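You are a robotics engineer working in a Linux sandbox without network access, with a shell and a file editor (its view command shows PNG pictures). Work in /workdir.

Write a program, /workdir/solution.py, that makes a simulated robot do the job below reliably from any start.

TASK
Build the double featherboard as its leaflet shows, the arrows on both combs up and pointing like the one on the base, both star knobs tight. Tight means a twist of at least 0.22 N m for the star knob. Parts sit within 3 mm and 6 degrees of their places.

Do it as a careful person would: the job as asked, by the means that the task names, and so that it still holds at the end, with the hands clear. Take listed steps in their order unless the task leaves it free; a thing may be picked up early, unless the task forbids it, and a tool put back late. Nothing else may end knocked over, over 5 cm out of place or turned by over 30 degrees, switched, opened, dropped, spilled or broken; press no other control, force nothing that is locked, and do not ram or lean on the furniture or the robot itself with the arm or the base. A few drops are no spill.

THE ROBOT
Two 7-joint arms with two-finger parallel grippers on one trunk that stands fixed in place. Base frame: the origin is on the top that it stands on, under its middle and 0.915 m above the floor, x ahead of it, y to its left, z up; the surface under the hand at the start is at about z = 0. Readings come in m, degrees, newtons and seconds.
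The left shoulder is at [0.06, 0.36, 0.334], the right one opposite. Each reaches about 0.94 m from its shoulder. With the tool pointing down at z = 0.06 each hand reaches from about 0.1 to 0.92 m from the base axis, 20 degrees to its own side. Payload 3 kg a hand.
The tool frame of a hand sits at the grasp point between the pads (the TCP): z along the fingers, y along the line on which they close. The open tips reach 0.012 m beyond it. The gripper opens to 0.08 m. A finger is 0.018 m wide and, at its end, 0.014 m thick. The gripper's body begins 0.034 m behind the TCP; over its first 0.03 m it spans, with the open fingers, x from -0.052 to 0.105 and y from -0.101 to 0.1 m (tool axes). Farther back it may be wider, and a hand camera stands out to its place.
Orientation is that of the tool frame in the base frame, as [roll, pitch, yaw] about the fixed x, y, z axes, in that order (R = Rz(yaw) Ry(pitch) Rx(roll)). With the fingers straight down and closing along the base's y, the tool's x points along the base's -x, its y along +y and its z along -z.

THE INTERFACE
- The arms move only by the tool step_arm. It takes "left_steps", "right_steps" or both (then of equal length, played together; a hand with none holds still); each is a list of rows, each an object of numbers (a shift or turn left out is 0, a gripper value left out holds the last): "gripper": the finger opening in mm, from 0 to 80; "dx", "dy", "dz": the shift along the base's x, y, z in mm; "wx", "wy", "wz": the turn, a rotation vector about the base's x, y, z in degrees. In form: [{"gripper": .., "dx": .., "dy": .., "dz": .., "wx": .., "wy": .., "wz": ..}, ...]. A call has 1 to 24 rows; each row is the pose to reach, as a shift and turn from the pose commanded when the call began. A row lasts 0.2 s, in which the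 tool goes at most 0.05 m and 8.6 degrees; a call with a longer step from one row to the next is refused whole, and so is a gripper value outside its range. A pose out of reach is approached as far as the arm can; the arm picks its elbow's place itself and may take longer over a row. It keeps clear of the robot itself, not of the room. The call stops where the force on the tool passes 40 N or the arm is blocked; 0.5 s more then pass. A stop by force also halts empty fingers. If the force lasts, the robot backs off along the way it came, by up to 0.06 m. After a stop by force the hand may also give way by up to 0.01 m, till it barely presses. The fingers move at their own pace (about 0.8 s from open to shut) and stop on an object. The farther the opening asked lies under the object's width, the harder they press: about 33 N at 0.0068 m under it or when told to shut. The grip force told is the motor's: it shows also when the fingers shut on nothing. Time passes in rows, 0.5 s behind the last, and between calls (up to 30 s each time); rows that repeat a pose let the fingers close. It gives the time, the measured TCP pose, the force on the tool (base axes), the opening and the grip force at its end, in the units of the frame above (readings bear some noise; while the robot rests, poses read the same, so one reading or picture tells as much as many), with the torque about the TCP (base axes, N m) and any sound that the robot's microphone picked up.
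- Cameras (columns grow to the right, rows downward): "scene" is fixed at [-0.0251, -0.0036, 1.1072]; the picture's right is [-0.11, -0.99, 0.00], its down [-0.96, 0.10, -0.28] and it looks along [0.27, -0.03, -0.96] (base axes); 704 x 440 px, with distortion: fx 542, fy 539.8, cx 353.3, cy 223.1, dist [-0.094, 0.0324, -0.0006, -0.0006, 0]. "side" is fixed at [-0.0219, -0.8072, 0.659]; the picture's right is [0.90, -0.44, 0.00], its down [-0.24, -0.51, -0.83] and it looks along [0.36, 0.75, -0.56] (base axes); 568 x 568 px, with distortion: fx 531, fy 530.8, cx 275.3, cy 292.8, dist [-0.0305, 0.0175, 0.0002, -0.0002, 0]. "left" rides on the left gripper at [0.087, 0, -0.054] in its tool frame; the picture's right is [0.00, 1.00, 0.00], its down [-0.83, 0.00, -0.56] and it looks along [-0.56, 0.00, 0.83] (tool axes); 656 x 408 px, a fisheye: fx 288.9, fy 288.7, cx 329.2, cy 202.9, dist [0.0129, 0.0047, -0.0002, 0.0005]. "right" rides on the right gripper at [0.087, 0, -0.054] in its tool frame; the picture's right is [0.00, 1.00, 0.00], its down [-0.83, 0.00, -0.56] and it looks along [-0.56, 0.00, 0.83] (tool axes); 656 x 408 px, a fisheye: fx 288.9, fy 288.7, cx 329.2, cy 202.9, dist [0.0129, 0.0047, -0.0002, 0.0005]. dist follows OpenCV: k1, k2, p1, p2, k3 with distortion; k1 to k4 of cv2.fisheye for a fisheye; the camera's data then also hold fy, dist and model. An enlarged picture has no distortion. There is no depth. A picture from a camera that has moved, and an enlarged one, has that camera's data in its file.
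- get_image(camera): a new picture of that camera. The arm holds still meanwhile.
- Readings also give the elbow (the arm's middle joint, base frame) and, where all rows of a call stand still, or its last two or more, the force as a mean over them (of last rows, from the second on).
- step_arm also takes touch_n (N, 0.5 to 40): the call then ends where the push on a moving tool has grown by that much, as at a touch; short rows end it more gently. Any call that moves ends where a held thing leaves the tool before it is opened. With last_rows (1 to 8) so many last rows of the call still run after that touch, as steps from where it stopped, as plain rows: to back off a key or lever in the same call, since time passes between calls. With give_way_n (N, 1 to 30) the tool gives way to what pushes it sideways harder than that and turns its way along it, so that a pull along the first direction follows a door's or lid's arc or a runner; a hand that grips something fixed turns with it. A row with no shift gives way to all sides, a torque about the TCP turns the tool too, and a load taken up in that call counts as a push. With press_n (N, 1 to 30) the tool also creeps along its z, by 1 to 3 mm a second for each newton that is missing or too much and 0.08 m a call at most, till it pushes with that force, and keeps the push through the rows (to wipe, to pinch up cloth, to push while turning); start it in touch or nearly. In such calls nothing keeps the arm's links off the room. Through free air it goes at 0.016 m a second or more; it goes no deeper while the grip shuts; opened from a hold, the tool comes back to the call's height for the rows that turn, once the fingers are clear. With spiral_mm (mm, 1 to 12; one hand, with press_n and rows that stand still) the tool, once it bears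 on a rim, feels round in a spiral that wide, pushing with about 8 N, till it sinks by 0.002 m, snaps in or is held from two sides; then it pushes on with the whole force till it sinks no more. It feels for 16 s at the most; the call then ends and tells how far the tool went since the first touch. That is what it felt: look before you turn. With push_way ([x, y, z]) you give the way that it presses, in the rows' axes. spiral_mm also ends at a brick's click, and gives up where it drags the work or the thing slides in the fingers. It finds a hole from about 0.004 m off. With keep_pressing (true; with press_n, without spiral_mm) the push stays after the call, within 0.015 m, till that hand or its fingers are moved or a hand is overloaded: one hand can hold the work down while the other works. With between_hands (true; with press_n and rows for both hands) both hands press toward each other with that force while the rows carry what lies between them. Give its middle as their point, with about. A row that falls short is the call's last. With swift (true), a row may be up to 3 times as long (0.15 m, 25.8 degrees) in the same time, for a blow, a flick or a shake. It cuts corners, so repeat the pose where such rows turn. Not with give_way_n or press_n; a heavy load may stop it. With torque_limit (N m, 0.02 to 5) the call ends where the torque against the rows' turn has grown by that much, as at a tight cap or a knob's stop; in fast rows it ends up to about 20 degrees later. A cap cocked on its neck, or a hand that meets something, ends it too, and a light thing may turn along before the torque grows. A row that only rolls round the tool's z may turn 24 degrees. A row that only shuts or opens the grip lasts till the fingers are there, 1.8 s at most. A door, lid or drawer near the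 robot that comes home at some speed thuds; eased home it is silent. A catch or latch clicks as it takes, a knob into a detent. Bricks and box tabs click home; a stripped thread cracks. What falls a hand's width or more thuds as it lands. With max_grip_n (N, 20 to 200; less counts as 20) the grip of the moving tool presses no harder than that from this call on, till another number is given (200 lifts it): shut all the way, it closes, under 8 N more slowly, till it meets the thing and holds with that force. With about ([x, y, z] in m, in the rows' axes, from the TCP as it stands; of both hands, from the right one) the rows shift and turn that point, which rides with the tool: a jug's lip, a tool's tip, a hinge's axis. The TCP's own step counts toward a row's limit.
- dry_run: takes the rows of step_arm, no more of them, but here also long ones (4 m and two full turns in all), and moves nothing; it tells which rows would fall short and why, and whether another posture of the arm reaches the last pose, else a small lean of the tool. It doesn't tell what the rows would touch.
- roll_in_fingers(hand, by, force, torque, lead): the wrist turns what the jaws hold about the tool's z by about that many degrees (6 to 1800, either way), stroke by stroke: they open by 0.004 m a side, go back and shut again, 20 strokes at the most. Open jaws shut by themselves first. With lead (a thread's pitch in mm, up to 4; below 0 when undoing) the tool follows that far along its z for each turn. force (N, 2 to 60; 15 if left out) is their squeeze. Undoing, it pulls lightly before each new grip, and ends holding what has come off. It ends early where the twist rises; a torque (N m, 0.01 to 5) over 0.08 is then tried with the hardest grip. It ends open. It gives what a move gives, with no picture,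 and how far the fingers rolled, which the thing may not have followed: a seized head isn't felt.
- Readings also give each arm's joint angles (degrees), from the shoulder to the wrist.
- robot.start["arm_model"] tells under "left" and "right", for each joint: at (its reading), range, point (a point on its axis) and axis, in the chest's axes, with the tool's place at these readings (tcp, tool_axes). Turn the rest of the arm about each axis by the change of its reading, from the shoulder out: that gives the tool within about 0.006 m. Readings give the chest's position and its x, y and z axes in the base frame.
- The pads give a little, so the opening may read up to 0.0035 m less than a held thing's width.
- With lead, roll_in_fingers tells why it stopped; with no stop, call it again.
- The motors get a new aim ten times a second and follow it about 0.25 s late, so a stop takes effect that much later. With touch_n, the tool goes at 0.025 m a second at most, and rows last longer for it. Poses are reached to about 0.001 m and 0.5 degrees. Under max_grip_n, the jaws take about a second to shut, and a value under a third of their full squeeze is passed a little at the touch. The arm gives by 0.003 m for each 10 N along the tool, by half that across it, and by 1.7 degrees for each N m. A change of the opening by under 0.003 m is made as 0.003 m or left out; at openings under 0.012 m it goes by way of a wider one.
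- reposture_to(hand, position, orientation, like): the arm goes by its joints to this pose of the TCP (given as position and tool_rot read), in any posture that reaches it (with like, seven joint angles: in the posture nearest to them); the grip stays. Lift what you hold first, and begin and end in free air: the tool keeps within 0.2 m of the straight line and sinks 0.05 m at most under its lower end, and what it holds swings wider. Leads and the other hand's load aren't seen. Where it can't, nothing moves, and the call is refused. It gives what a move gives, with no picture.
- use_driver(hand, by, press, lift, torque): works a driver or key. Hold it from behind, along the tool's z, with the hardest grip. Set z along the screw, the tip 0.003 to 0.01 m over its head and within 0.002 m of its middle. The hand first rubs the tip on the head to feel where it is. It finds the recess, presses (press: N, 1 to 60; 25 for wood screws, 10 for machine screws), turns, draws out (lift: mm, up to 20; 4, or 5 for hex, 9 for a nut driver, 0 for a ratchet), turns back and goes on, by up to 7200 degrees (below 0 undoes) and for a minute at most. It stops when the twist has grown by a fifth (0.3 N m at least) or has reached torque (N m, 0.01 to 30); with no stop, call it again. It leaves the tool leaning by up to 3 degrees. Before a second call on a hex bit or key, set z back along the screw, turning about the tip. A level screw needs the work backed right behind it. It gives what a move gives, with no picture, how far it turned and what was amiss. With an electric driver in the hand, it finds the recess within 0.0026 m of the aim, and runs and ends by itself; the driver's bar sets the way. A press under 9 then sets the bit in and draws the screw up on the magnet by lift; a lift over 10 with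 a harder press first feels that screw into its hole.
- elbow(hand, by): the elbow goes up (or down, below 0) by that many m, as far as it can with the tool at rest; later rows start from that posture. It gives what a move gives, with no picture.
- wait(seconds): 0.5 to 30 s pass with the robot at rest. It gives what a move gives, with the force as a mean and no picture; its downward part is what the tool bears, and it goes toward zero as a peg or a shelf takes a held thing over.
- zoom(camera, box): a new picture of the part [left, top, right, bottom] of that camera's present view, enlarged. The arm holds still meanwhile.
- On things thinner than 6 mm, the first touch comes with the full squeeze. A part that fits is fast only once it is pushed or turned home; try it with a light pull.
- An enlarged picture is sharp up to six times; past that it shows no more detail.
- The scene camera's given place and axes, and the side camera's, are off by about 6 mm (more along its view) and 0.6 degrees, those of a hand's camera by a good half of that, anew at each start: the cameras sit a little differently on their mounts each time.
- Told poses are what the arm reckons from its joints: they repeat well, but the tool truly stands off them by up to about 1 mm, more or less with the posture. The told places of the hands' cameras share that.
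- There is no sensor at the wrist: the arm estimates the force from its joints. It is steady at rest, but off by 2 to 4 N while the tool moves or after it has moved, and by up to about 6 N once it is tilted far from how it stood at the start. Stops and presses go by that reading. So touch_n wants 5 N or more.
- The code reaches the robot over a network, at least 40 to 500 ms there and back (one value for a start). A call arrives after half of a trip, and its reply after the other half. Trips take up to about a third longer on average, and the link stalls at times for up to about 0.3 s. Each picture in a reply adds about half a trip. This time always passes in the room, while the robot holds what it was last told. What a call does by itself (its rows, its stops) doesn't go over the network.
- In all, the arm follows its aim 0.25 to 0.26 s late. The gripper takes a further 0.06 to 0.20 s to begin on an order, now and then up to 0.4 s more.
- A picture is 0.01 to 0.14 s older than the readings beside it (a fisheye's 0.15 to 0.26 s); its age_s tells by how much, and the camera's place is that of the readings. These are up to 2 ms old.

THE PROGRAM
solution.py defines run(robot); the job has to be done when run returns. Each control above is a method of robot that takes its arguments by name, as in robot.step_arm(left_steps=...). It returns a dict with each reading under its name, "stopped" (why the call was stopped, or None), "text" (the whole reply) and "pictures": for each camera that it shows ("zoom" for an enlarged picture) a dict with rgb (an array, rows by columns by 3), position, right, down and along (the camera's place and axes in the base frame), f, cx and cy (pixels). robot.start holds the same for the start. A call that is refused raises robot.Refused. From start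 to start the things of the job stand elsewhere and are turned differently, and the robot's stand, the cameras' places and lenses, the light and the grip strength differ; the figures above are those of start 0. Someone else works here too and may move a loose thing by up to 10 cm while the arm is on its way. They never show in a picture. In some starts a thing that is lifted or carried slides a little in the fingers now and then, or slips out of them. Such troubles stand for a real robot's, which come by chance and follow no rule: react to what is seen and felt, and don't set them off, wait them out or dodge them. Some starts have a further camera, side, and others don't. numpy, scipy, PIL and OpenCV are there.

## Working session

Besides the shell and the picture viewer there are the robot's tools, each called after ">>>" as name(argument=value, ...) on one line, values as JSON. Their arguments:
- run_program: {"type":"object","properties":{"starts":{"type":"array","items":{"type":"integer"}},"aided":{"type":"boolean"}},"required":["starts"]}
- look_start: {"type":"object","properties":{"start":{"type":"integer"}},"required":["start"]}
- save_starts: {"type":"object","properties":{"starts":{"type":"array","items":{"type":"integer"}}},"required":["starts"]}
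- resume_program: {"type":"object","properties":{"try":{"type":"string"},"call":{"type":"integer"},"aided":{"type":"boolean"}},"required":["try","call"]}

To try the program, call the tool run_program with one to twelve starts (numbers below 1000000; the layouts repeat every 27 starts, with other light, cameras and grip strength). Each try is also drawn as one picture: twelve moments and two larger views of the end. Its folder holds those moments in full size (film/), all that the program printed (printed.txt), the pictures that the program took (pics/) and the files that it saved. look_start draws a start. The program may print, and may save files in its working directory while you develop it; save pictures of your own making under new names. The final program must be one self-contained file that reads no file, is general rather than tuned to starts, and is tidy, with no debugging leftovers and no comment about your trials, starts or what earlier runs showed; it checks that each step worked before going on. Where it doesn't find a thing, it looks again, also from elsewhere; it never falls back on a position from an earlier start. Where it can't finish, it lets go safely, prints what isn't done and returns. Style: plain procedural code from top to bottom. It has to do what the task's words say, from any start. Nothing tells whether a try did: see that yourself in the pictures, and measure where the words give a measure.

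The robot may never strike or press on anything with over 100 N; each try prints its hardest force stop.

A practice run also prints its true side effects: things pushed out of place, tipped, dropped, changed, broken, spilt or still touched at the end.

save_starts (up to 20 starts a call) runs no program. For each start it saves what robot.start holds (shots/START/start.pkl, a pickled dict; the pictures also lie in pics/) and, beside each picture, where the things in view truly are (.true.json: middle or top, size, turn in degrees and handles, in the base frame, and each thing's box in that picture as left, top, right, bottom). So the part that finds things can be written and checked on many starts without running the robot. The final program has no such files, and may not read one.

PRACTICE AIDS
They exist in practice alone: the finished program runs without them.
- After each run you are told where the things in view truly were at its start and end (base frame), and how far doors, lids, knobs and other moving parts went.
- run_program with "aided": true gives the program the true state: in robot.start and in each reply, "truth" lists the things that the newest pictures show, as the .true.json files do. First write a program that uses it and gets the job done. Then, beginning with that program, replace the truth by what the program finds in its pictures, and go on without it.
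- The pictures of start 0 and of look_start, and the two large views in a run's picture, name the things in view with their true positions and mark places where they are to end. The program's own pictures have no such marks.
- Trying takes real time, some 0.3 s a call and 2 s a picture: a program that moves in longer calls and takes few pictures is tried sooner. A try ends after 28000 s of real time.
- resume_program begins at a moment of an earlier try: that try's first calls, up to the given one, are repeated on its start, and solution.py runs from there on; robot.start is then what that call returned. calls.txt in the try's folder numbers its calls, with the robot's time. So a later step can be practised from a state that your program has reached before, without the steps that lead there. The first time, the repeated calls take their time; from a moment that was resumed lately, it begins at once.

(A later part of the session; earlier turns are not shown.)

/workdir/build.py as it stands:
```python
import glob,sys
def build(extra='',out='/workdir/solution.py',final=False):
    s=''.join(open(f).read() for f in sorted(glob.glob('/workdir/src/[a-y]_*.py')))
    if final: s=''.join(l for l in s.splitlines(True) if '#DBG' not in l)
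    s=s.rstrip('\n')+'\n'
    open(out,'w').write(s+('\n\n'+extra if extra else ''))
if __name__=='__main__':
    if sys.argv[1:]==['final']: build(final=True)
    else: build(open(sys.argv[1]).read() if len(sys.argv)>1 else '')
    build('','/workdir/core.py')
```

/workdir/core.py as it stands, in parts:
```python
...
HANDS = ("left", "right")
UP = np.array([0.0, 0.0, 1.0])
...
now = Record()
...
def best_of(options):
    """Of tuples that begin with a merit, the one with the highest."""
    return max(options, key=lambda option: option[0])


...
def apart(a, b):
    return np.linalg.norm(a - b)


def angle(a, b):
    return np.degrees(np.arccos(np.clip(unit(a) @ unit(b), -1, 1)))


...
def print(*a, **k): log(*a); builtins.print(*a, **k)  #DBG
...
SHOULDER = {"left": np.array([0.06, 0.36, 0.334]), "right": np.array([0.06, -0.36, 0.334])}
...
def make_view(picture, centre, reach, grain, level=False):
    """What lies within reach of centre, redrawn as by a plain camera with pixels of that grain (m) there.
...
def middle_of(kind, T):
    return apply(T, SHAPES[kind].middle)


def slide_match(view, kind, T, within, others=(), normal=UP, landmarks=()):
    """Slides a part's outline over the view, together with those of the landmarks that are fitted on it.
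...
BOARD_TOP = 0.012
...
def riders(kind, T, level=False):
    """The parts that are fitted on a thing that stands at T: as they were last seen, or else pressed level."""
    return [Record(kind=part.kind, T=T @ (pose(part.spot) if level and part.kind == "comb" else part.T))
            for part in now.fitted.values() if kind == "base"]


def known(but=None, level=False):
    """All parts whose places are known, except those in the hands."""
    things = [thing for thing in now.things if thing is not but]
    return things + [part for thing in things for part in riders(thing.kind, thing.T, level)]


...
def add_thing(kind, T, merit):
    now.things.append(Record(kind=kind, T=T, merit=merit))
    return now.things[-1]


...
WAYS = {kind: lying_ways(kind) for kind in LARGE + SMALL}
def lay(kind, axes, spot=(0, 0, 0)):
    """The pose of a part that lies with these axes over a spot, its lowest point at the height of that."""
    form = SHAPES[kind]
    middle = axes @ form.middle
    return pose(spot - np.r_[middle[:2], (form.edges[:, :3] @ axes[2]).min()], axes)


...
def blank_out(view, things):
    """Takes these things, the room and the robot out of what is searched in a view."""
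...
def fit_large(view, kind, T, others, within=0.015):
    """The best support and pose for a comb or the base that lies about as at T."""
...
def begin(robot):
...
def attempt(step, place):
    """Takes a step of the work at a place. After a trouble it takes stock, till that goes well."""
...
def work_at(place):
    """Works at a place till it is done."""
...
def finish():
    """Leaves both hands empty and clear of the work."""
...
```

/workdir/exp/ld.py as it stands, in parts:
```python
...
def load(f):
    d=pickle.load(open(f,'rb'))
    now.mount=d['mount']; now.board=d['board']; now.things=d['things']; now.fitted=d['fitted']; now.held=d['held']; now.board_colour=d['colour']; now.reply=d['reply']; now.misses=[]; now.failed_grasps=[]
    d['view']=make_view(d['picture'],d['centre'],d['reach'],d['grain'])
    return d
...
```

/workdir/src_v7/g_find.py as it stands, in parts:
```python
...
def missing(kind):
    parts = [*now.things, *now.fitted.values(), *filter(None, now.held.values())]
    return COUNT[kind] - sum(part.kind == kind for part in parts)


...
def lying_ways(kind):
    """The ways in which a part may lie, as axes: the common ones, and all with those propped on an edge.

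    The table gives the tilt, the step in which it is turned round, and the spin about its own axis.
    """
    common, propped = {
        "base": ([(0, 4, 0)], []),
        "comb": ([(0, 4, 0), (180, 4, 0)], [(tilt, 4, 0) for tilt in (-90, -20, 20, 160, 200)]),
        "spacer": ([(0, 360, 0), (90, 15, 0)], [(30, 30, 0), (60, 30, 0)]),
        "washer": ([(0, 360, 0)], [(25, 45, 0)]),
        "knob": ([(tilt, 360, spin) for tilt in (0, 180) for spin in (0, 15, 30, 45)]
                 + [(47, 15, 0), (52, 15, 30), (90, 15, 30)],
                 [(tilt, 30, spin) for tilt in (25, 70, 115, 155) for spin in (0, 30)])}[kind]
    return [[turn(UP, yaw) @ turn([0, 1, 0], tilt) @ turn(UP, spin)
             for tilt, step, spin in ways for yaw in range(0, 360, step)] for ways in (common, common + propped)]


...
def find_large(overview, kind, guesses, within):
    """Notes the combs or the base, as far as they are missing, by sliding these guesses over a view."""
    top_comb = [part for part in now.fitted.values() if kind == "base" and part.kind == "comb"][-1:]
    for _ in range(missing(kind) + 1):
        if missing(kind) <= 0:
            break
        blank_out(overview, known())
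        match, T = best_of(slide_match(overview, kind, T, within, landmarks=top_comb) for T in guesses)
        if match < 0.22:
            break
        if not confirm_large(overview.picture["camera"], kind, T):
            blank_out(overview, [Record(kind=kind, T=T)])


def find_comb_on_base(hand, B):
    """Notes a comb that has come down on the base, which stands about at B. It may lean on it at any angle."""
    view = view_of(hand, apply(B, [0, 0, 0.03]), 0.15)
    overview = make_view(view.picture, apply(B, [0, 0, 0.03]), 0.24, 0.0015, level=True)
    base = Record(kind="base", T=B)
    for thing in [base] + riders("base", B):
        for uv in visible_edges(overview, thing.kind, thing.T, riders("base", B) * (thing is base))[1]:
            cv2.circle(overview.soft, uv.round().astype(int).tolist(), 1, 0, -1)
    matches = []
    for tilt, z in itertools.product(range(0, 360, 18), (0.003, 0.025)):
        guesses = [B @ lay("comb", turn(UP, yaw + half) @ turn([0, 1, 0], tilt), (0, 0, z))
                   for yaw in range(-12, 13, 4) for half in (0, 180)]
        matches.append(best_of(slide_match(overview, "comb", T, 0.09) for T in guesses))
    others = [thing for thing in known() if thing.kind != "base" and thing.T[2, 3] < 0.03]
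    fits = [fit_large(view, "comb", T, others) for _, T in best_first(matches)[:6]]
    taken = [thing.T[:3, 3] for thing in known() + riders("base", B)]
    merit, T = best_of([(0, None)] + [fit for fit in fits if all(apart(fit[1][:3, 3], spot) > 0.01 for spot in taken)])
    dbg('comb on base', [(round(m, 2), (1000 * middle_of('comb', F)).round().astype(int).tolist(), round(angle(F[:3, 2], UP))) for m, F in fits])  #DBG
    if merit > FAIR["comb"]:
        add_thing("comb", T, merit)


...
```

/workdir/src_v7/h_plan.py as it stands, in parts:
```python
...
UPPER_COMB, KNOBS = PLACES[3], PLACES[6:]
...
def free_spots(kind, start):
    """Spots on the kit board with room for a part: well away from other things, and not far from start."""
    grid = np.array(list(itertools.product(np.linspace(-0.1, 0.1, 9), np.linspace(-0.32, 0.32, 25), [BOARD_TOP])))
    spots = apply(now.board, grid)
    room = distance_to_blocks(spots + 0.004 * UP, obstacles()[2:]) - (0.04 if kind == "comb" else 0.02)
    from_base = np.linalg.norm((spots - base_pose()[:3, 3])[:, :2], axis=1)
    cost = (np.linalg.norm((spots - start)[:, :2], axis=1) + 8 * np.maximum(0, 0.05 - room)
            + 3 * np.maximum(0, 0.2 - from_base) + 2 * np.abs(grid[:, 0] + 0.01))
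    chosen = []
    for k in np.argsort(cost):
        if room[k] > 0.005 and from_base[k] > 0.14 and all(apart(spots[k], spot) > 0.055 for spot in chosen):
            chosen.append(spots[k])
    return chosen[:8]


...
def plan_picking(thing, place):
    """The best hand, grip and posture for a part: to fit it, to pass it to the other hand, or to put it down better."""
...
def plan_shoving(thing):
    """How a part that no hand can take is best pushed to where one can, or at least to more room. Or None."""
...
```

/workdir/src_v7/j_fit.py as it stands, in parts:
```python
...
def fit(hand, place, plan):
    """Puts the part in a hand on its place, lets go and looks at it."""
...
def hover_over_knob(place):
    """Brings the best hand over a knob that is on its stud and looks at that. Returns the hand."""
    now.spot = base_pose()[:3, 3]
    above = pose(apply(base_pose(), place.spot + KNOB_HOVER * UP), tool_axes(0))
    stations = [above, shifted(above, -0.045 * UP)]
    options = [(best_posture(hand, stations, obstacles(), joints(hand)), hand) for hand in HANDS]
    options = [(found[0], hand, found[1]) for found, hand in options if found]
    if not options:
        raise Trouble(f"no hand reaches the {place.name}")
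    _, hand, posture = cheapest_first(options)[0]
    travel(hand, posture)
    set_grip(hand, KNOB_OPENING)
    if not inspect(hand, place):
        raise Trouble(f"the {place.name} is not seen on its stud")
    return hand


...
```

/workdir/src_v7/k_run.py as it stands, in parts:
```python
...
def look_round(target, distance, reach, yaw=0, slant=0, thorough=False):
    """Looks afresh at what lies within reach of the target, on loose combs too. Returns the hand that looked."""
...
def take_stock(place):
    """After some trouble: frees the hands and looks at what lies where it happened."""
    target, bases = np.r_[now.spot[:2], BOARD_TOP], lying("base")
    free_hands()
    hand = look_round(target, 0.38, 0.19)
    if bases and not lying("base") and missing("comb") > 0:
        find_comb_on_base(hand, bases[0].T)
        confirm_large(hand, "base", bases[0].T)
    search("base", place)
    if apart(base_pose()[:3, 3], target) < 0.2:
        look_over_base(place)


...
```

```bash
cd /workdir && python3 - <<'EOF'
import re
def sub(f,a,b):
    s=open(f).read(); assert s.count(a)==1,(f,a,s.count(a)); open(f,'w').write(s.replace(a,b))
sub('src/g_find.py','for tilt in (-90, -20, 20, 160, 200)]','for tilt in (-90, -20, 20, 90, 160, 200)]')
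sub('src/g_find.py','''    taken = [thing.T[:3, 3] for thing in known() + riders("base", B)]
    merit, T = best_of([(0, None)] + [fit for fit in fits if all(apart(fit[1][:3, 3], spot) > 0.01 for spot in taken)])
''','''    taken = [middle_of("comb", thing.T) for thing in known() + riders("base", B) if thing.kind == "comb"]
    fresh = [fit for fit in fits if all(apart(middle_of("comb", fit[1]), spot) > 0.012 for spot in taken)]
    merit, T = best_of([(0, None)] + fresh)
''')
sub('src/h_plan.py','''    """Spots on the kit board with room for a part: well away from other things, and not far from start."""''',
'''    """Spots on the kit board with room for a part: away from other things and the arms' columns, and near start."""''')
sub('src/h_plan.py','''    cost = (np.linalg.norm((spots - start)[:, :2], axis=1) + 8 * np.maximum(0, 0.05 - room)
            + 3 * np.maximum(0, 0.2 - from_base) + 2 * np.abs(grid[:, 0] + 0.01))
''','''    from_column = np.min([np.linalg.norm((spots - SHOULDER[hand])[:, :2], axis=1) for hand in HANDS], 0)
    cost = (np.linalg.norm((spots - start)[:, :2], axis=1) + 8 * np.maximum(0, 0.05 - room)
            + 3 * np.maximum(0, 0.2 - from_base) + 5 * np.maximum(0, 0.32 - from_column) + 2 * np.abs(grid[:, 0] + 0.01))
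''')
sub('src/j_fit.py','''    options = [(found[0], hand, found[1]) for found, hand in options if found]
''','''    # A tightly folded arm does not hold the tool steady while it rolls.
    options = [(found[0] + 15 * max(0, found[1][3] - 152), hand, found[1]) for found, hand in options if found]
''')
EOF
awk 'length>120 && !/#DBG/ {print FILENAME": "FNR}' src/*.py; grep -n "from_column" src/h_plan.py
```

```text
src/h_plan.py: 196
194:    from_column = np.min([np.linalg.norm((spots - SHOULDER[hand])[:, :2], axis=1) for hand in HANDS], 0)
196:            + 3 * np.maximum(0, 0.2 - from_base) + 5 * np.maximum(0, 0.32 - from_column) + 2 * np.abs(grid[:, 0] + 0.01))
```

```bash
cd /workdir && python3 - <<'EOF'
def sub(f,a,b):
    s=open(f).read(); assert s.count(a)==1,(f,a,s.count(a)); open(f,'w').write(s.replace(a,b))
sub('src/h_plan.py','''    cost = (np.linalg.norm((spots - start)[:, :2], axis=1) + 8 * np.maximum(0, 0.05 - room)
            + 3 * np.maximum(0, 0.2 - from_base) + 5 * np.maximum(0, 0.32 - from_column) + 2 * np.abs(grid[:, 0] + 0.01))
''','''    cost = (np.linalg.norm((spots - start)[:, :2], axis=1) + 2 * np.abs(grid[:, 0] + 0.01)
            + 8 * np.maximum(0, 0.05 - room) + 3 * np.maximum(0, 0.2 - from_base) + 5 * np.maximum(0, 0.32 - from_column))
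''')
sub('src/h_plan.py','''+ 2 * np.abs(grid[:, 0] + 0.01)
            + 8 * np.maximum(0, 0.05 - room) + 3 * np.maximum(0, 0.2 - from_base) + 5 * np.maximum(0, 0.32 - from_column))
''','''+ 2 * np.abs(grid[:, 0] + 0.01)
            + 8 * np.maximum(0, 0.05 - room) + 3 * np.maximum(0, 0.2 - from_base)
            + 5 * np.maximum(0, 0.32 - from_column))
''')
EOF
python3 build.py && cd exp && export OMP_NUM_THREADS=1 OPENBLAS_NUM_THREADS=1 && cat > q6.py <<'EOF'
from ld import *
import pickle,time,json
from PIL import Image
st=pickle.load(open("/workdir/shots/"+sorted(__import__("os").listdir("/workdir/shots"))[0]+"/start.pkl","rb"))
class R: start=st
begin(R)
R0='/workdir/runs/043_start186/'
d=load(R0+'v031_537_base.pkl')
print([(t.kind,middle_of(t.kind,t.T).round(3)) for t in now.things])
def pic(n):
    j=json.load(open(R0+'pics/'+n+'.json')); cam=n.split('_')[1]
    p=dict(j,rgb=np.array(Image.open(R0+'pics/'+n+'.png').convert('RGB')),camera=cam,hiders=[])
    return p
print({k:v for k,v in pic('257_right').items() if k!='rgb'})
for n,c,reach in (('157_right',[0.4151,-0.1442,0.012],0.19),('208_right',[0.3337,-0.25,0.012],0.22),('257_right',[0.3389,0,0.012],0.17),('275_right',[0.3387,-0.28,0.012],0.17),('297_left',[0.3389,0,0.012],0.17),('315_right',[0.3387,-0.28,0.012],0.17)):
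    p=pic(n); c=np.array(c)
    p.setdefault('f',p.get('fx'))
    ov=make_view(p,c,reach+0.1,reach/110,level=True)
    blank_out(ov,known())
    t=time.time()
    ms=best_first_all=sorted([slide_match(ov,'comb',lay('comb',a,(*c[:2],BOARD_TOP+0.004)),reach) for a in WAYS['comb'][1]],key=lambda m:-m[0])[:3]
    print(n,round(time.time()-t,1),[(round(m,2),middle_of('comb',T).round(3),round(angle(T[:3,2],UP)),round(T[2,0],1)) for m,T in ms])
    T=ms[0][1]
    v=make_view(p,middle_of('comb',T),0.125,0.0008)
    m,T=fit_large(v,'comb',T,known()); print('   fit',round(m,2),middle_of('comb',T).round(3),T[2,:3])
    if m>0.4: good=T
thing=add_thing('comb',good,0.6)
try: p=plan_picking(thing,UPPER_COMB); print(p.hand,p.sequel.__name__,p.cost)
except NoRoom as e:
    print(e); p=plan_shoving(thing); print(p)
EOF
python3 q6.py
```

```text
[('knob', array([ 0.21, -0.27,  0.02])), ('washer', array([ 0.36, -0.24,  0.02])), ('washer', array([ 0.27, -0.24,  0.02])), ('knob', array([ 0.23, -0.17,  0.02])), ('base', array([0.29, 0.  , 0.03]))]
{'position': [0.2956, -0.0736, 0.331], 'right': [-0.8655, 0.5009, -0.0029], 'down': [0.4311, 0.748, 0.5046], 'along': [0.2549, 0.4355, -0.8634], 'f': 288.9, 'cx': 329.2, 'cy': 202.9, 'fy': 288.7, 'dist': [0.0129, 0.0047, -0.0002, 0.0005], 'model': 'fisheye', 'age_s': 0.234, 'camera': 'right', 'hiders': []}
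157_right 5.3 [(0.67, array([ 0.47, -0.14,  0.04]), 90, np.float64(-1.0)), (0.67, array([ 0.47, -0.14,  0.04]), 90, np.float64(1.0)), (0.67, array([ 0.47, -0.14,  0.04]), 90, np.float64(-1.0))]
   fit 0.52 [ 0.47 -0.14  0.04] [-1.   -0.04  0.01]
208_right 4.7 [(0.67, array([ 0.51, -0.29,  0.04]), 90, np.float64(-1.0)), (0.67, array([ 0.51, -0.29,  0.04]), 90, np.float64(-1.0)), (0.6, array([ 0.51, -0.29,  0.04]), 90, np.float64(1.0))]
   fit 0.05 [ 0.52 -0.29  0.04] [-1.   -0.01 -0.  ]
257_right 5.6 [(0.44, array([0.22, 0.14, 0.04]), 90, np.float64(-1.0)), (0.41, array([0.22, 0.14, 0.04]), 90, np.float64(-1.0)), (0.4, array([0.22, 0.14, 0.04]), 90, np.float64(1.0))]
   fit 0.14 [0.21 0.13 0.02] [-1.    0.01  0.1 ]
275_right 5.7 [(0.36, array([ 0.49, -0.31,  0.03]), 160, np.float64(0.3)), (0.34, array([ 0.49, -0.31,  0.03]), 160, np.float64(-0.3)), (0.33, array([ 0.49, -0.31,  0.03]), 20, np.float64(-0.3))]
   fit 0.16 [ 0.48 -0.3   0.03] [ 0.34 -0.04 -0.94]
297_left 4.9 [(0.42, array([ 0.18, -0.05,  0.03]), 160, np.float64(0.3)), (0.4, array([0.22, 0.01, 0.04]), 90, np.float64(-1.0)), (0.4, array([ 0.24, -0.06,  0.02]), 180, np.float64(-0.0))]
   fit 0.12 [ 0.18 -0.05  0.03] [ 0.4   0.02 -0.92]
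315_right 4.9 [(0.37, array([ 0.47, -0.14,  0.04]), 90, np.float64(1.0)), (0.37, array([ 0.48, -0.29,  0.03]), 160, np.float64(0.3)), (0.36, array([ 0.46, -0.13,  0.04]), 90, np.float64(1.0))]
   fit 0.33 [ 0.47 -0.14  0.04] [ 1.   -0.06  0.01]
no hand can take the comb at [ 0.47 -0.13  0.06]
namespace(cost=np.float64(-755.4564076259179), hand='right', posture=array([ 23.46,   3.56,   1.62, 146.5 ,  -0.2 ,  29.94,  25.  ]), at=array([[-1.  , -0.  ,  0.  ,  0.47],
       [-0.  ,  1.  ,  0.  , -0.17],
       [ 0.  ,  0.  , -1.  ,  0.07],
       [ 0.  ,  0.  ,  0.  ,  1.  ]]), way=array([-0.,  1., -0.]), distance=0.04)
```

```bash
cd /workdir && python3 - <<'EOF'
def sub(f,a,b):
    s=open(f).read(); assert s.count(a)==1,(f,a,s.count(a)); open(f,'w').write(s.replace(a,b))
sub('src/g_find.py','for _ in range(missing(kind) + 1):','for _ in range(missing(kind) + 2):')
sub('src/k_run.py','''    hand = look_round(target, 0.38, 0.19)
''','''    hand = look_round(target, 0.38, 0.19, thorough=missing("comb") > 0)
''')
EOF
python3 build.py
```

```text
(no output)
```

>>> run_program(starts=[182,186,179])

```text
start 182: the program ran to its end; ended at 896 s after 517 calls; force stops 0; side effects: none; picture: runs/044_start182/film.png
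truly, at the start (base frame, m): maple featherboard comb middle [0.235, 0.334, 0.027], turned -90.0 degrees; aluminium spacer middle [0.429, -0.085, 0.022], turned -52.0 degrees; brass washer middle [0.22, -0.135, 0.021], turned 180.0 degrees; maple featherboard comb middle [0.365, 0.334, 0.027], turned -90.0 degrees; aluminium spacer middle [0.164, -0.071, 0.022], turned -31.0 degrees; brass washer middle [0.31, -0.135, 0.021], turned 180.0 degrees; star knob middle [0.39, -0.003, 0.024], turned -178.0 degrees; star knob middle [0.24, -0.274, 0.024], turned 62.0 degrees; trivet leaflet middle [0.581, -0.1, 0.133], turned -90.0 degrees; featherboard leaflet middle [0.582, 0.353, 0.133], turned -90.0 degrees; blue kit board middle [0.31, 0.1, 0.01], turned -90.0 degrees; ear defenders middle [0.53, -0.416, 0.041], turned -90.0 degrees; featherboard base middle [0.237, 0.1, 0.051], turned -90.0 degrees
truly, at the end (base frame, m): maple featherboard comb middle [0.275, 0.099, 0.035], turned -91.0 degrees; aluminium spacer middle [0.262, 0.146, 0.052], turned -98.0 degrees; brass washer middle [0.262, 0.145, 0.077], turned -6.0 degrees; maple featherboard comb middle [0.276, 0.099, 0.069], turned -93.0 degrees; aluminium spacer middle [0.26, 0.056, 0.052], turned 103.0 degrees; brass washer middle [0.26, 0.056, 0.077], turned -42.0 degrees; star knob middle [0.262, 0.146, 0.09], turned 24.0 degrees; star knob middle [0.261, 0.056, 0.09], turned 162.0 degrees; fixings box latch middle [0.414, -0.591, 0.141], turned to 0.0 degrees (shut 0.0, open 100.0); steel bench weight middle [0.27, -0.541, 0.101], turned -90.0 degrees; featherboard leaflet middle [0.586, 0.351, 0.133], turned -90.0 degrees; ear defenders middle [0.53, -0.416, 0.041], turned -90.0 degrees; dowel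 box lid middle [0.27, -0.541, 0.068], turned -96.0 degrees; hinge middle [0.48, -0.645, 0.093], turned -90.0 degrees; fixings box lid middle [0.48, -0.741, 0.15], turned -90.0 degrees; dowel box middle [0.27, -0.541, 0.03], turned -96.0 degrees
truly, parts that move: fixings box latch turns from 0 (shut) to 100 (open) degrees: 0 at the start, 0 to 0 on the way, 0 at the end
At the upper comb: a comb slipped out of the left hand
The featherboard is built and both knobs are tight.

start 186: the program ran to its end; ended at 925 s after 546 calls; force stops 0; side effects: none; picture: runs/044_start186/film.png
truly, at the start (base frame, m): maple featherboard comb middle [0.285, 0.234, 0.027], turned -90.0 degrees; aluminium spacer middle [0.192, -0.107, 0.01], turned 74.0 degrees; brass washer middle [0.27, -0.235, 0.021], turned 180.0 degrees; maple featherboard comb middle [0.415, 0.234, 0.027], turned -90.0 degrees; aluminium spacer middle [0.456, -0.117, 0.022], turned 13.0 degrees; brass washer middle [0.36, -0.235, 0.021], turned 180.0 degrees; star knob middle [0.207, -0.264, 0.024], turned 12.0 degrees; star knob middle [0.229, -0.17, 0.024], turned -164.0 degrees; featherboard leaflet middle [0.631, 0.24, 0.133], turned -90.0 degrees; ear defenders middle [0.58, -0.516, 0.041], turned -90.0 degrees; fixings box latch middle [0.464, -0.691, 0.141], turned to 0.0 degrees (shut 0.0, open 100.0); trivet leaflet middle [0.631, -0.2, 0.133], turned -90.0 degrees; blue kit board middle [0.36, 0.0, 0.01], turned -90.0 degrees; steel bench weight middle [0.32, -0.641, 0.101], turned -90.0 degrees; dowel box lid middle [0.32, -0.641, 0.068], turned -96.0 degrees; featherboard base middle [0.287, 0.0, 0.051], turned -90.0 degrees
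truly, at the end (base frame, m): maple featherboard comb middle [0.326, 0.0, 0.035], turned -90.0 degrees; aluminium spacer middle [0.312, -0.045, 0.052], turned 135.0 degrees; brass washer middle [0.311, -0.045, 0.077], turned 164.0 degrees; maple featherboard comb middle [0.325, 0.0, 0.069], turned -90.0 degrees; aluminium spacer middle [0.311, 0.045, 0.052], turned 9.0 degrees; brass washer middle [0.31, 0.045, 0.077], turned 164.0 degrees; star knob middle [0.311, 0.045, 0.09], turned -161.0 degrees; star knob middle [0.312, -0.045, 0.09], turned 168.0 degrees; fixings box latch middle [0.464, -0.691, 0.141], turned to 0.0 degrees (shut 0.0, open 100.0); steel bench weight middle [0.32, -0.641, 0.101], turned -90.0 degrees; ear defenders middle [0.58, -0.516, 0.041], turned -90.0 degrees; dowel box lid middle [0.32, -0.641, 0.068], turned -96.0 degrees; featherboard leaflet middle [0.631, 0.24, 0.133], turned -90.0 degrees; trivet leaflet middle [0.631, -0.2, 0.133], turned -90.0 degrees; dowel box middle [0.32, -0.641, 0.03], turned -96.0 degrees
truly, parts that move: fixings box latch turns from 0 (shut) to 100 (open) degrees: 0 at the start, 0 to 0 on the way, 0 at the end
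At the first spacer: a spacer slipped out of the right hand
At the second spacer: the left hand got no proper hold of a spacer
The featherboard is built and both knobs are tight.

start 179: the program ran to its end; ended at 991 s after 536 calls; force stops 0; side effects: none; picture: runs/044_start179/film.png
truly, at the start (base frame, m): maple featherboard comb middle [0.285, 0.284, 0.027], turned -90.0 degrees; aluminium spacer middle [0.421, -0.354, 0.011], turned 1.0 degrees; brass washer middle [0.27, -0.185, 0.021], turned -180.0 degrees; maple featherboard comb middle [0.415, 0.284, 0.027], turned -90.0 degrees; aluminium spacer middle [0.322, -0.246, 0.022], turned -171.0 degrees; brass washer middle [0.36, -0.185, 0.021], turned -180.0 degrees; star knob middle [0.19, -0.138, 0.015], turned 109.0 degrees; star knob middle [0.388, -0.039, 0.024], turned 142.0 degrees; trivet leaflet middle [0.631, -0.15, 0.133], turned -90.0 degrees; featherboard leaflet middle [0.631, 0.29, 0.133], turned -90.0 degrees; ear defenders middle [0.58, -0.466, 0.041], turned -90.0 degrees; blue kit board middle [0.36, 0.05, 0.01], turned -90.0 degrees; fixings box latch middle [0.464, -0.641, 0.141], turned to 0.0 degrees (shut 0.0, open 100.0); featherboard base middle [0.287, 0.05, 0.051], turned -90.0 degrees; steel bench weight middle [0.32, -0.591, 0.101], turned -90.0 degrees
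truly, at the end (base frame, m): maple featherboard comb middle [0.325, 0.05, 0.035], turned -90.0 degrees; aluminium spacer middle [0.31, 0.006, 0.052], turned 75.0 degrees; brass washer middle [0.31, 0.095, 0.077], turned 167.0 degrees; maple featherboard comb middle [0.324, 0.049, 0.069], turned -91.0 degrees; aluminium spacer middle [0.31, 0.096, 0.052], turned -67.0 degrees; brass washer middle [0.31, 0.006, 0.077], turned 124.0 degrees; star knob middle [0.31, 0.096, 0.09], turned 114.0 degrees; star knob middle [0.31, 0.006, 0.09], turned -50.0 degrees; fixings box latch middle [0.464, -0.641, 0.141], turned to 0.0 degrees (shut 0.0, open 100.0); steel bench weight middle [0.32, -0.591, 0.101], turned -90.0 degrees; ear defenders middle [0.58, -0.466, 0.041], turned -90.0 degrees; dowel box lid middle [0.32, -0.591, 0.068], turned -96.0 degrees; featherboard leaflet middle [0.631, 0.29, 0.133], turned -90.0 degrees; dowel box middle [0.32, -0.591, 0.03], turned -96.0 degrees; hinge middle [0.53, -0.695, 0.093], turned -90.0 degrees; fixings box lid middle [0.53, -0.791, 0.15], turned -90.0 degrees
truly, parts that move: fixings box latch turns from 0 (shut) to 100 (open) degrees: 0 at the start, 0 to 0 on the way, 0 at the end
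The featherboard is built and both knobs are tight.
```

```bash
cd /workdir && awk '$2>185 && $2<212' runs/043_start186/calls.txt | cut -c1-100 | head -14; cat > exp/res186.py <<'EOF'
def run(robot):
    d = pickle.load(open('/workdir/runs/043_start186/v018_177_hover.pkl', 'rb'))
    pics = {c: robot.get_image(camera=c)["pictures"][c] for c in ("left", "right", "scene")}
    r = robot.wait(seconds=0.5)
    robot.start.update(r); robot.start["pictures"] = pics
    begin(robot)
    now.mount.update(d['mount']); now.board = d['board']; now.fitted = d['fitted']; now.board_colour = d['colour']
    now.things = [t for t in d['things'] if t.kind != 'comb']
    now.spot = np.array([0.4151, -0.1442, 0.2])
    try:
        attempt(take_stock, UPPER_COMB)
        work_at(UPPER_COMB)
    except (Trouble, DeadEnd) as reason:
        print("Stopping:", reason)
    finish()
    print(list(now.fitted))
EOF
python3 build.py exp/res186.py
```

```text
118 186.7 s step_arm
119 188.3 s step_arm
120 189.4 s step_arm
121 191.0 s step_arm
122 196.8 s reposture_to
123 198.1 s step_arm
124 200.8 s step_arm
125 204.4 s reposture_to
126 206.8 s reposture_to
127 208.0 s step_arm
128 209.1 s wait
129 209.3 s get_image
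130 209.6 s zoom
131 211.8 s zoom
```

>>> resume_program(try="043_start186", call=122)

```text
start 186: the program ran to its end; ended at 610 s after 194 calls; force stops 0; side effects: none; picture: runs/045_start186/film.png
truly, at the start (base frame, m): maple featherboard comb middle [0.285, 0.234, 0.027], turned -90.0 degrees; aluminium spacer middle [0.192, -0.107, 0.01], turned 74.0 degrees; brass washer middle [0.27, -0.235, 0.021], turned 180.0 degrees; maple featherboard comb middle [0.415, 0.234, 0.027], turned -90.0 degrees; aluminium spacer middle [0.456, -0.117, 0.022], turned 13.0 degrees; brass washer middle [0.36, -0.235, 0.021], turned 180.0 degrees; star knob middle [0.207, -0.264, 0.024], turned 12.0 degrees; star knob middle [0.229, -0.17, 0.024], turned -164.0 degrees; featherboard leaflet middle [0.631, 0.24, 0.133], turned -90.0 degrees; ear defenders middle [0.58, -0.516, 0.041], turned -90.0 degrees; fixings box latch middle [0.464, -0.691, 0.141], turned to 0.0 degrees (shut 0.0, open 100.0); trivet leaflet middle [0.631, -0.2, 0.133], turned -90.0 degrees; blue kit board middle [0.36, 0.0, 0.01], turned -90.0 degrees; steel bench weight middle [0.32, -0.641, 0.101], turned -90.0 degrees; dowel box lid middle [0.32, -0.641, 0.068], turned -96.0 degrees; featherboard base middle [0.287, 0.0, 0.051], turned -90.0 degrees
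truly, at the end (base frame, m): maple featherboard comb middle [0.324, 0.0, 0.035], turned -90.0 degrees; aluminium spacer middle [0.31, -0.045, 0.052], turned 74.0 degrees; brass washer middle [0.27, -0.235, 0.021], turned 180.0 degrees; maple featherboard comb middle [0.326, 0.0, 0.068], turned -90.0 degrees; aluminium spacer middle [0.31, 0.044, 0.052], turned -76.0 degrees; brass washer middle [0.36, -0.235, 0.021], turned 180.0 degrees; star knob middle [0.207, -0.264, 0.024], turned 12.0 degrees; star knob middle [0.229, -0.17, 0.024], turned -164.0 degrees; fixings box latch middle [0.464, -0.691, 0.141], turned to 0.0 degrees (shut 0.0, open 100.0); steel bench weight middle [0.32, -0.641, 0.101], turned -90.0 degrees; ear defenders middle [0.58, -0.516, 0.041], turned -90.0 degrees; dowel box lid middle [0.32, -0.641, 0.068], turned -96.0 degrees; featherboard leaflet middle [0.631, 0.24, 0.133], turned -90.0 degrees; trivet leaflet middle [0.632, -0.2, 0.133], turned -90.0 degrees; dowel box middle [0.32, -0.641, 0.03], turned -96.0 degrees
truly, parts that move: fixings box latch turns from 0 (shut) to 100 (open) degrees: 0 at the start, 0 to 0 on the way, 0 at the end
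At the upper comb: no hand can take the comb at [ 0.472 -0.144  0.054], so it was pushed
['lower comb', 'first spacer', 'second spacer', 'upper comb']
```

```bash
cd /workdir && cut -c1-200 runs/045_start186/log.txt | head -50; python3 build.py
```

```text
[211] scan right [ 0.4151 -0.1442  0.012 ] [('knob', [206, -265, 24], 0, 0.71), ('knob', [229, -171, 24], 1, 0.72), ('base', [287, 0, 28], 0, 0.49), ('washer', [266, -237, 13], 1, 0.8), ('washer', [35
[251] base left 0.54 at [0.31   0.0005 0.0121] moved [0.0494 0.4847 0.2234] yaw -0.0
[251] inspect left upper comb 0.06 False off [-0.2 -0.   4. ] tilt 18.8 yaw 0.8
[251] comb on base [(np.float64(0.59), [324, 2, 31], 20), (np.float64(0.12), [324, -9, 31], 160), (np.float64(0.81), [324, 1, 34], 1), (np.float64(0.53), [325, 2, 30], 26), (np.float64(0.13), [324, 2,
[251] on top left [('base', [287, 0, 28], 0, 0.49)]
[259] scan left [0.3341 0.1901 0.012 ] [('knob', [206, -265, 24], 0, 0.71), ('knob', [229, -171, 24], 1, 0.72), ('washer', [266, -237, 13], 1, 0.8), ('washer', [359, -235, 21], 1, 0.87), ('base', [289
[288] scan right [ 0.3337 -0.2499  0.012 ] [('base', [289, 2, 28], 0, 0.47), ('knob', [207, -264, 24], 0, 0.7), ('washer', [360, -235, 21], 0, 0.81), ('washer', [269, -235, 21], 0, 0.93), ('knob', [22
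[309] scan right [ 0.1589  0.0002 -0.    ] [('knob', [207, -264, 24], 0, 0.7), ('washer', [360, -235, 21], 0, 0.81), ('washer', [269, -235, 21], 0, 0.93), ('base', [286, 0, 28], 0, 0.51), ('knob', [22
[324] base right 0.65 at [ 0.3094 -0.0005  0.0117] moved [ 0.1044  0.1643 -0.5773] yaw -0.0
[324] inspect right upper comb 0.09 False off [ 1.2 -0.5  0.5] tilt 4.3 yaw -0.3
[324] comb on base [(np.float64(0.27), [325, 1, 55], 10), (np.float64(0.05), [223, 24, 43], 89), (np.float64(0.61), [323, 0, 35], 1), (np.float64(0.44), [323, 1, 36], 3), (np.float64(0.19), [221, -33,
[324] on top right [('base', [286, 0, 28], 0, 0.51)]
[332] scan right [ 0.3085 -0.4999 -0.    ] [('knob', [207, -264, 24], 0, 0.7), ('washer', [360, -235, 21], 0, 0.81), ('washer', [269, -235, 21], 0, 0.93), ('base', [286, 0, 28], 0, 0.51), ('knob', [22
[344] scan left [ 0.3593  0.45   -0.    ] [('knob', [207, -264, 24], 0, 0.7), ('washer', [360, -235, 21], 0, 0.81), ('washer', [269, -235, 21], 0, 0.93), ('base', [286, 0, 28], 0, 0.51), ('knob', [228
[364] scan right [0.3389 0.     0.012 ] [('knob', [207, -264, 24], 0, 0.7), ('washer', [360, -235, 21], 0, 0.81), ('washer', [269, -235, 21], 0, 0.93), ('knob', [228, -171, 24], 0, 0.52), ('base', [28
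[389] base right 0.60 at [ 0.3105 -0.0006  0.012 ] moved [ 0.6523 -0.0214  0.4172] yaw -0.1
[389] inspect right upper comb 0.13 False off [ 0.4 -0.2  2.9] tilt 13.8 yaw -0.4
[389] comb on base [(np.float64(0.11), [226, -50, 68], 71), (np.float64(0.2), [221, -44, 59], 111), (np.float64(0.21), [220, -43, 58], 70), (np.float64(0.14), [229, -52, 57], 109), (np.float64(0.13), 
[389] on top right [('base', [287, -1, 28], 0, 0.6)]
[398] scan right [ 0.3387 -0.28    0.012 ] [('base', [287, -1, 28], 0, 0.6), ('knob', [207, -265, 24], 0, 0.63), ('washer', [360, -236, 21], 2, 0.64), ('washer', [270, -236, 21], 2, 0.88), ('knob', [2
[436] scan left [0.3391 0.28   0.012 ] [('base', [287, -1, 28], 0, 0.6), ('knob', [207, -265, 24], 0, 0.63), ('washer', [360, -236, 21], 2, 0.64), ('washer', [270, -236, 21], 2, 0.88), ('knob', [229, 
[488] scan left [0.3389 0.     0.012 ] [('knob', [207, -265, 24], 0, 0.63), ('washer', [360, -236, 21], 2, 0.64), ('washer', [270, -236, 21], 2, 0.88), ('knob', [229, -171, 24], 0, 0.58), ('base', [28
[488] shove right comb [-0.0002  0.04   -0.    ] lean 0 at [ 0.4723 -0.1672  0.0598]
At the upper comb: no hand can take the comb at [ 0.472 -0.144  0.054], so it was pushed
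[536] scan right [ 0.472  -0.0972  0.012 ] [('knob', [207, -265, 24], 0, 0.63), ('washer', [270, -236, 21], 2, 0.88), ('knob', [229, -171, 24], 0, 0.58), ('base', [287, 1, 28], 0, 0.62), ('comb', [463
[564] base left 0.50 at [0.3098 0.0004 0.012 ] moved [-0.1932 -0.3022 -0.2987] yaw -0.2
[564] inspect left upper comb 0.08 False off [-0.4  0.4  4. ] tilt 19.1 yaw 0.3
[564] on top left [('base', [287, 0, 28], 0, 0.62)]
[564] plan right comb plan_fitting lean 0 yaw 1 cost 22 81
[572] hover right comb 0.76 then 0.76 colour True at [ 0.4634 -0.0945  0.0189] moved [0.153  0.5858 0.0268] tilt 0
[581] grasp right comb True opening 0.0552 off [-0.1059 -0.2643  0.3676]
[588] base right 0.47 at [ 0.3097 -0.0001  0.0112] moved [-0.1 -0.5 -0.8] yaw -0.4
[588] held right comb 0.61 0.61 shift [-0.3  0.7  0.4] turn [ 0.2221  0.0422 -0.2018]
[588] fitting right yaw 0 drop 0.0 cost -53
[594] over the stud [0.4 0.8 5.1]
[597] lowered [-0.4  0.6 71. ] None
[601] seated [-0.2  0.5 50.2] goal 0.05 stopped in row 8 (right hand): the force on the tool changed by as much as was asked; the commanded pose now lies on the row's line, as far along as the tool go
[602] base right 0.49 at [ 0.3099 -0.0007  0.0119] moved [ 0.2095 -0.5515  0.668 ] yaw -0.2
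[602] held right comb 0.58 0.58 shift [-0.0297 -0.035  -0.0387] turn [-0.0039  0.0627 -0.0179]
[602] centre [-0.4  1.  49.5] -0.1168128596041082
[607] base right 0.52 at [ 0.31   -0.0013  0.0125] moved [ 0.1043 -0.6171  0.5936] yaw -0.3
[607] inspect right upper comb 0.74 True off [0.4 1.4 2. ] tilt 12.8 yaw 0.0
['lower comb', 'first spacer', 'second spacer', 'upper comb']
```

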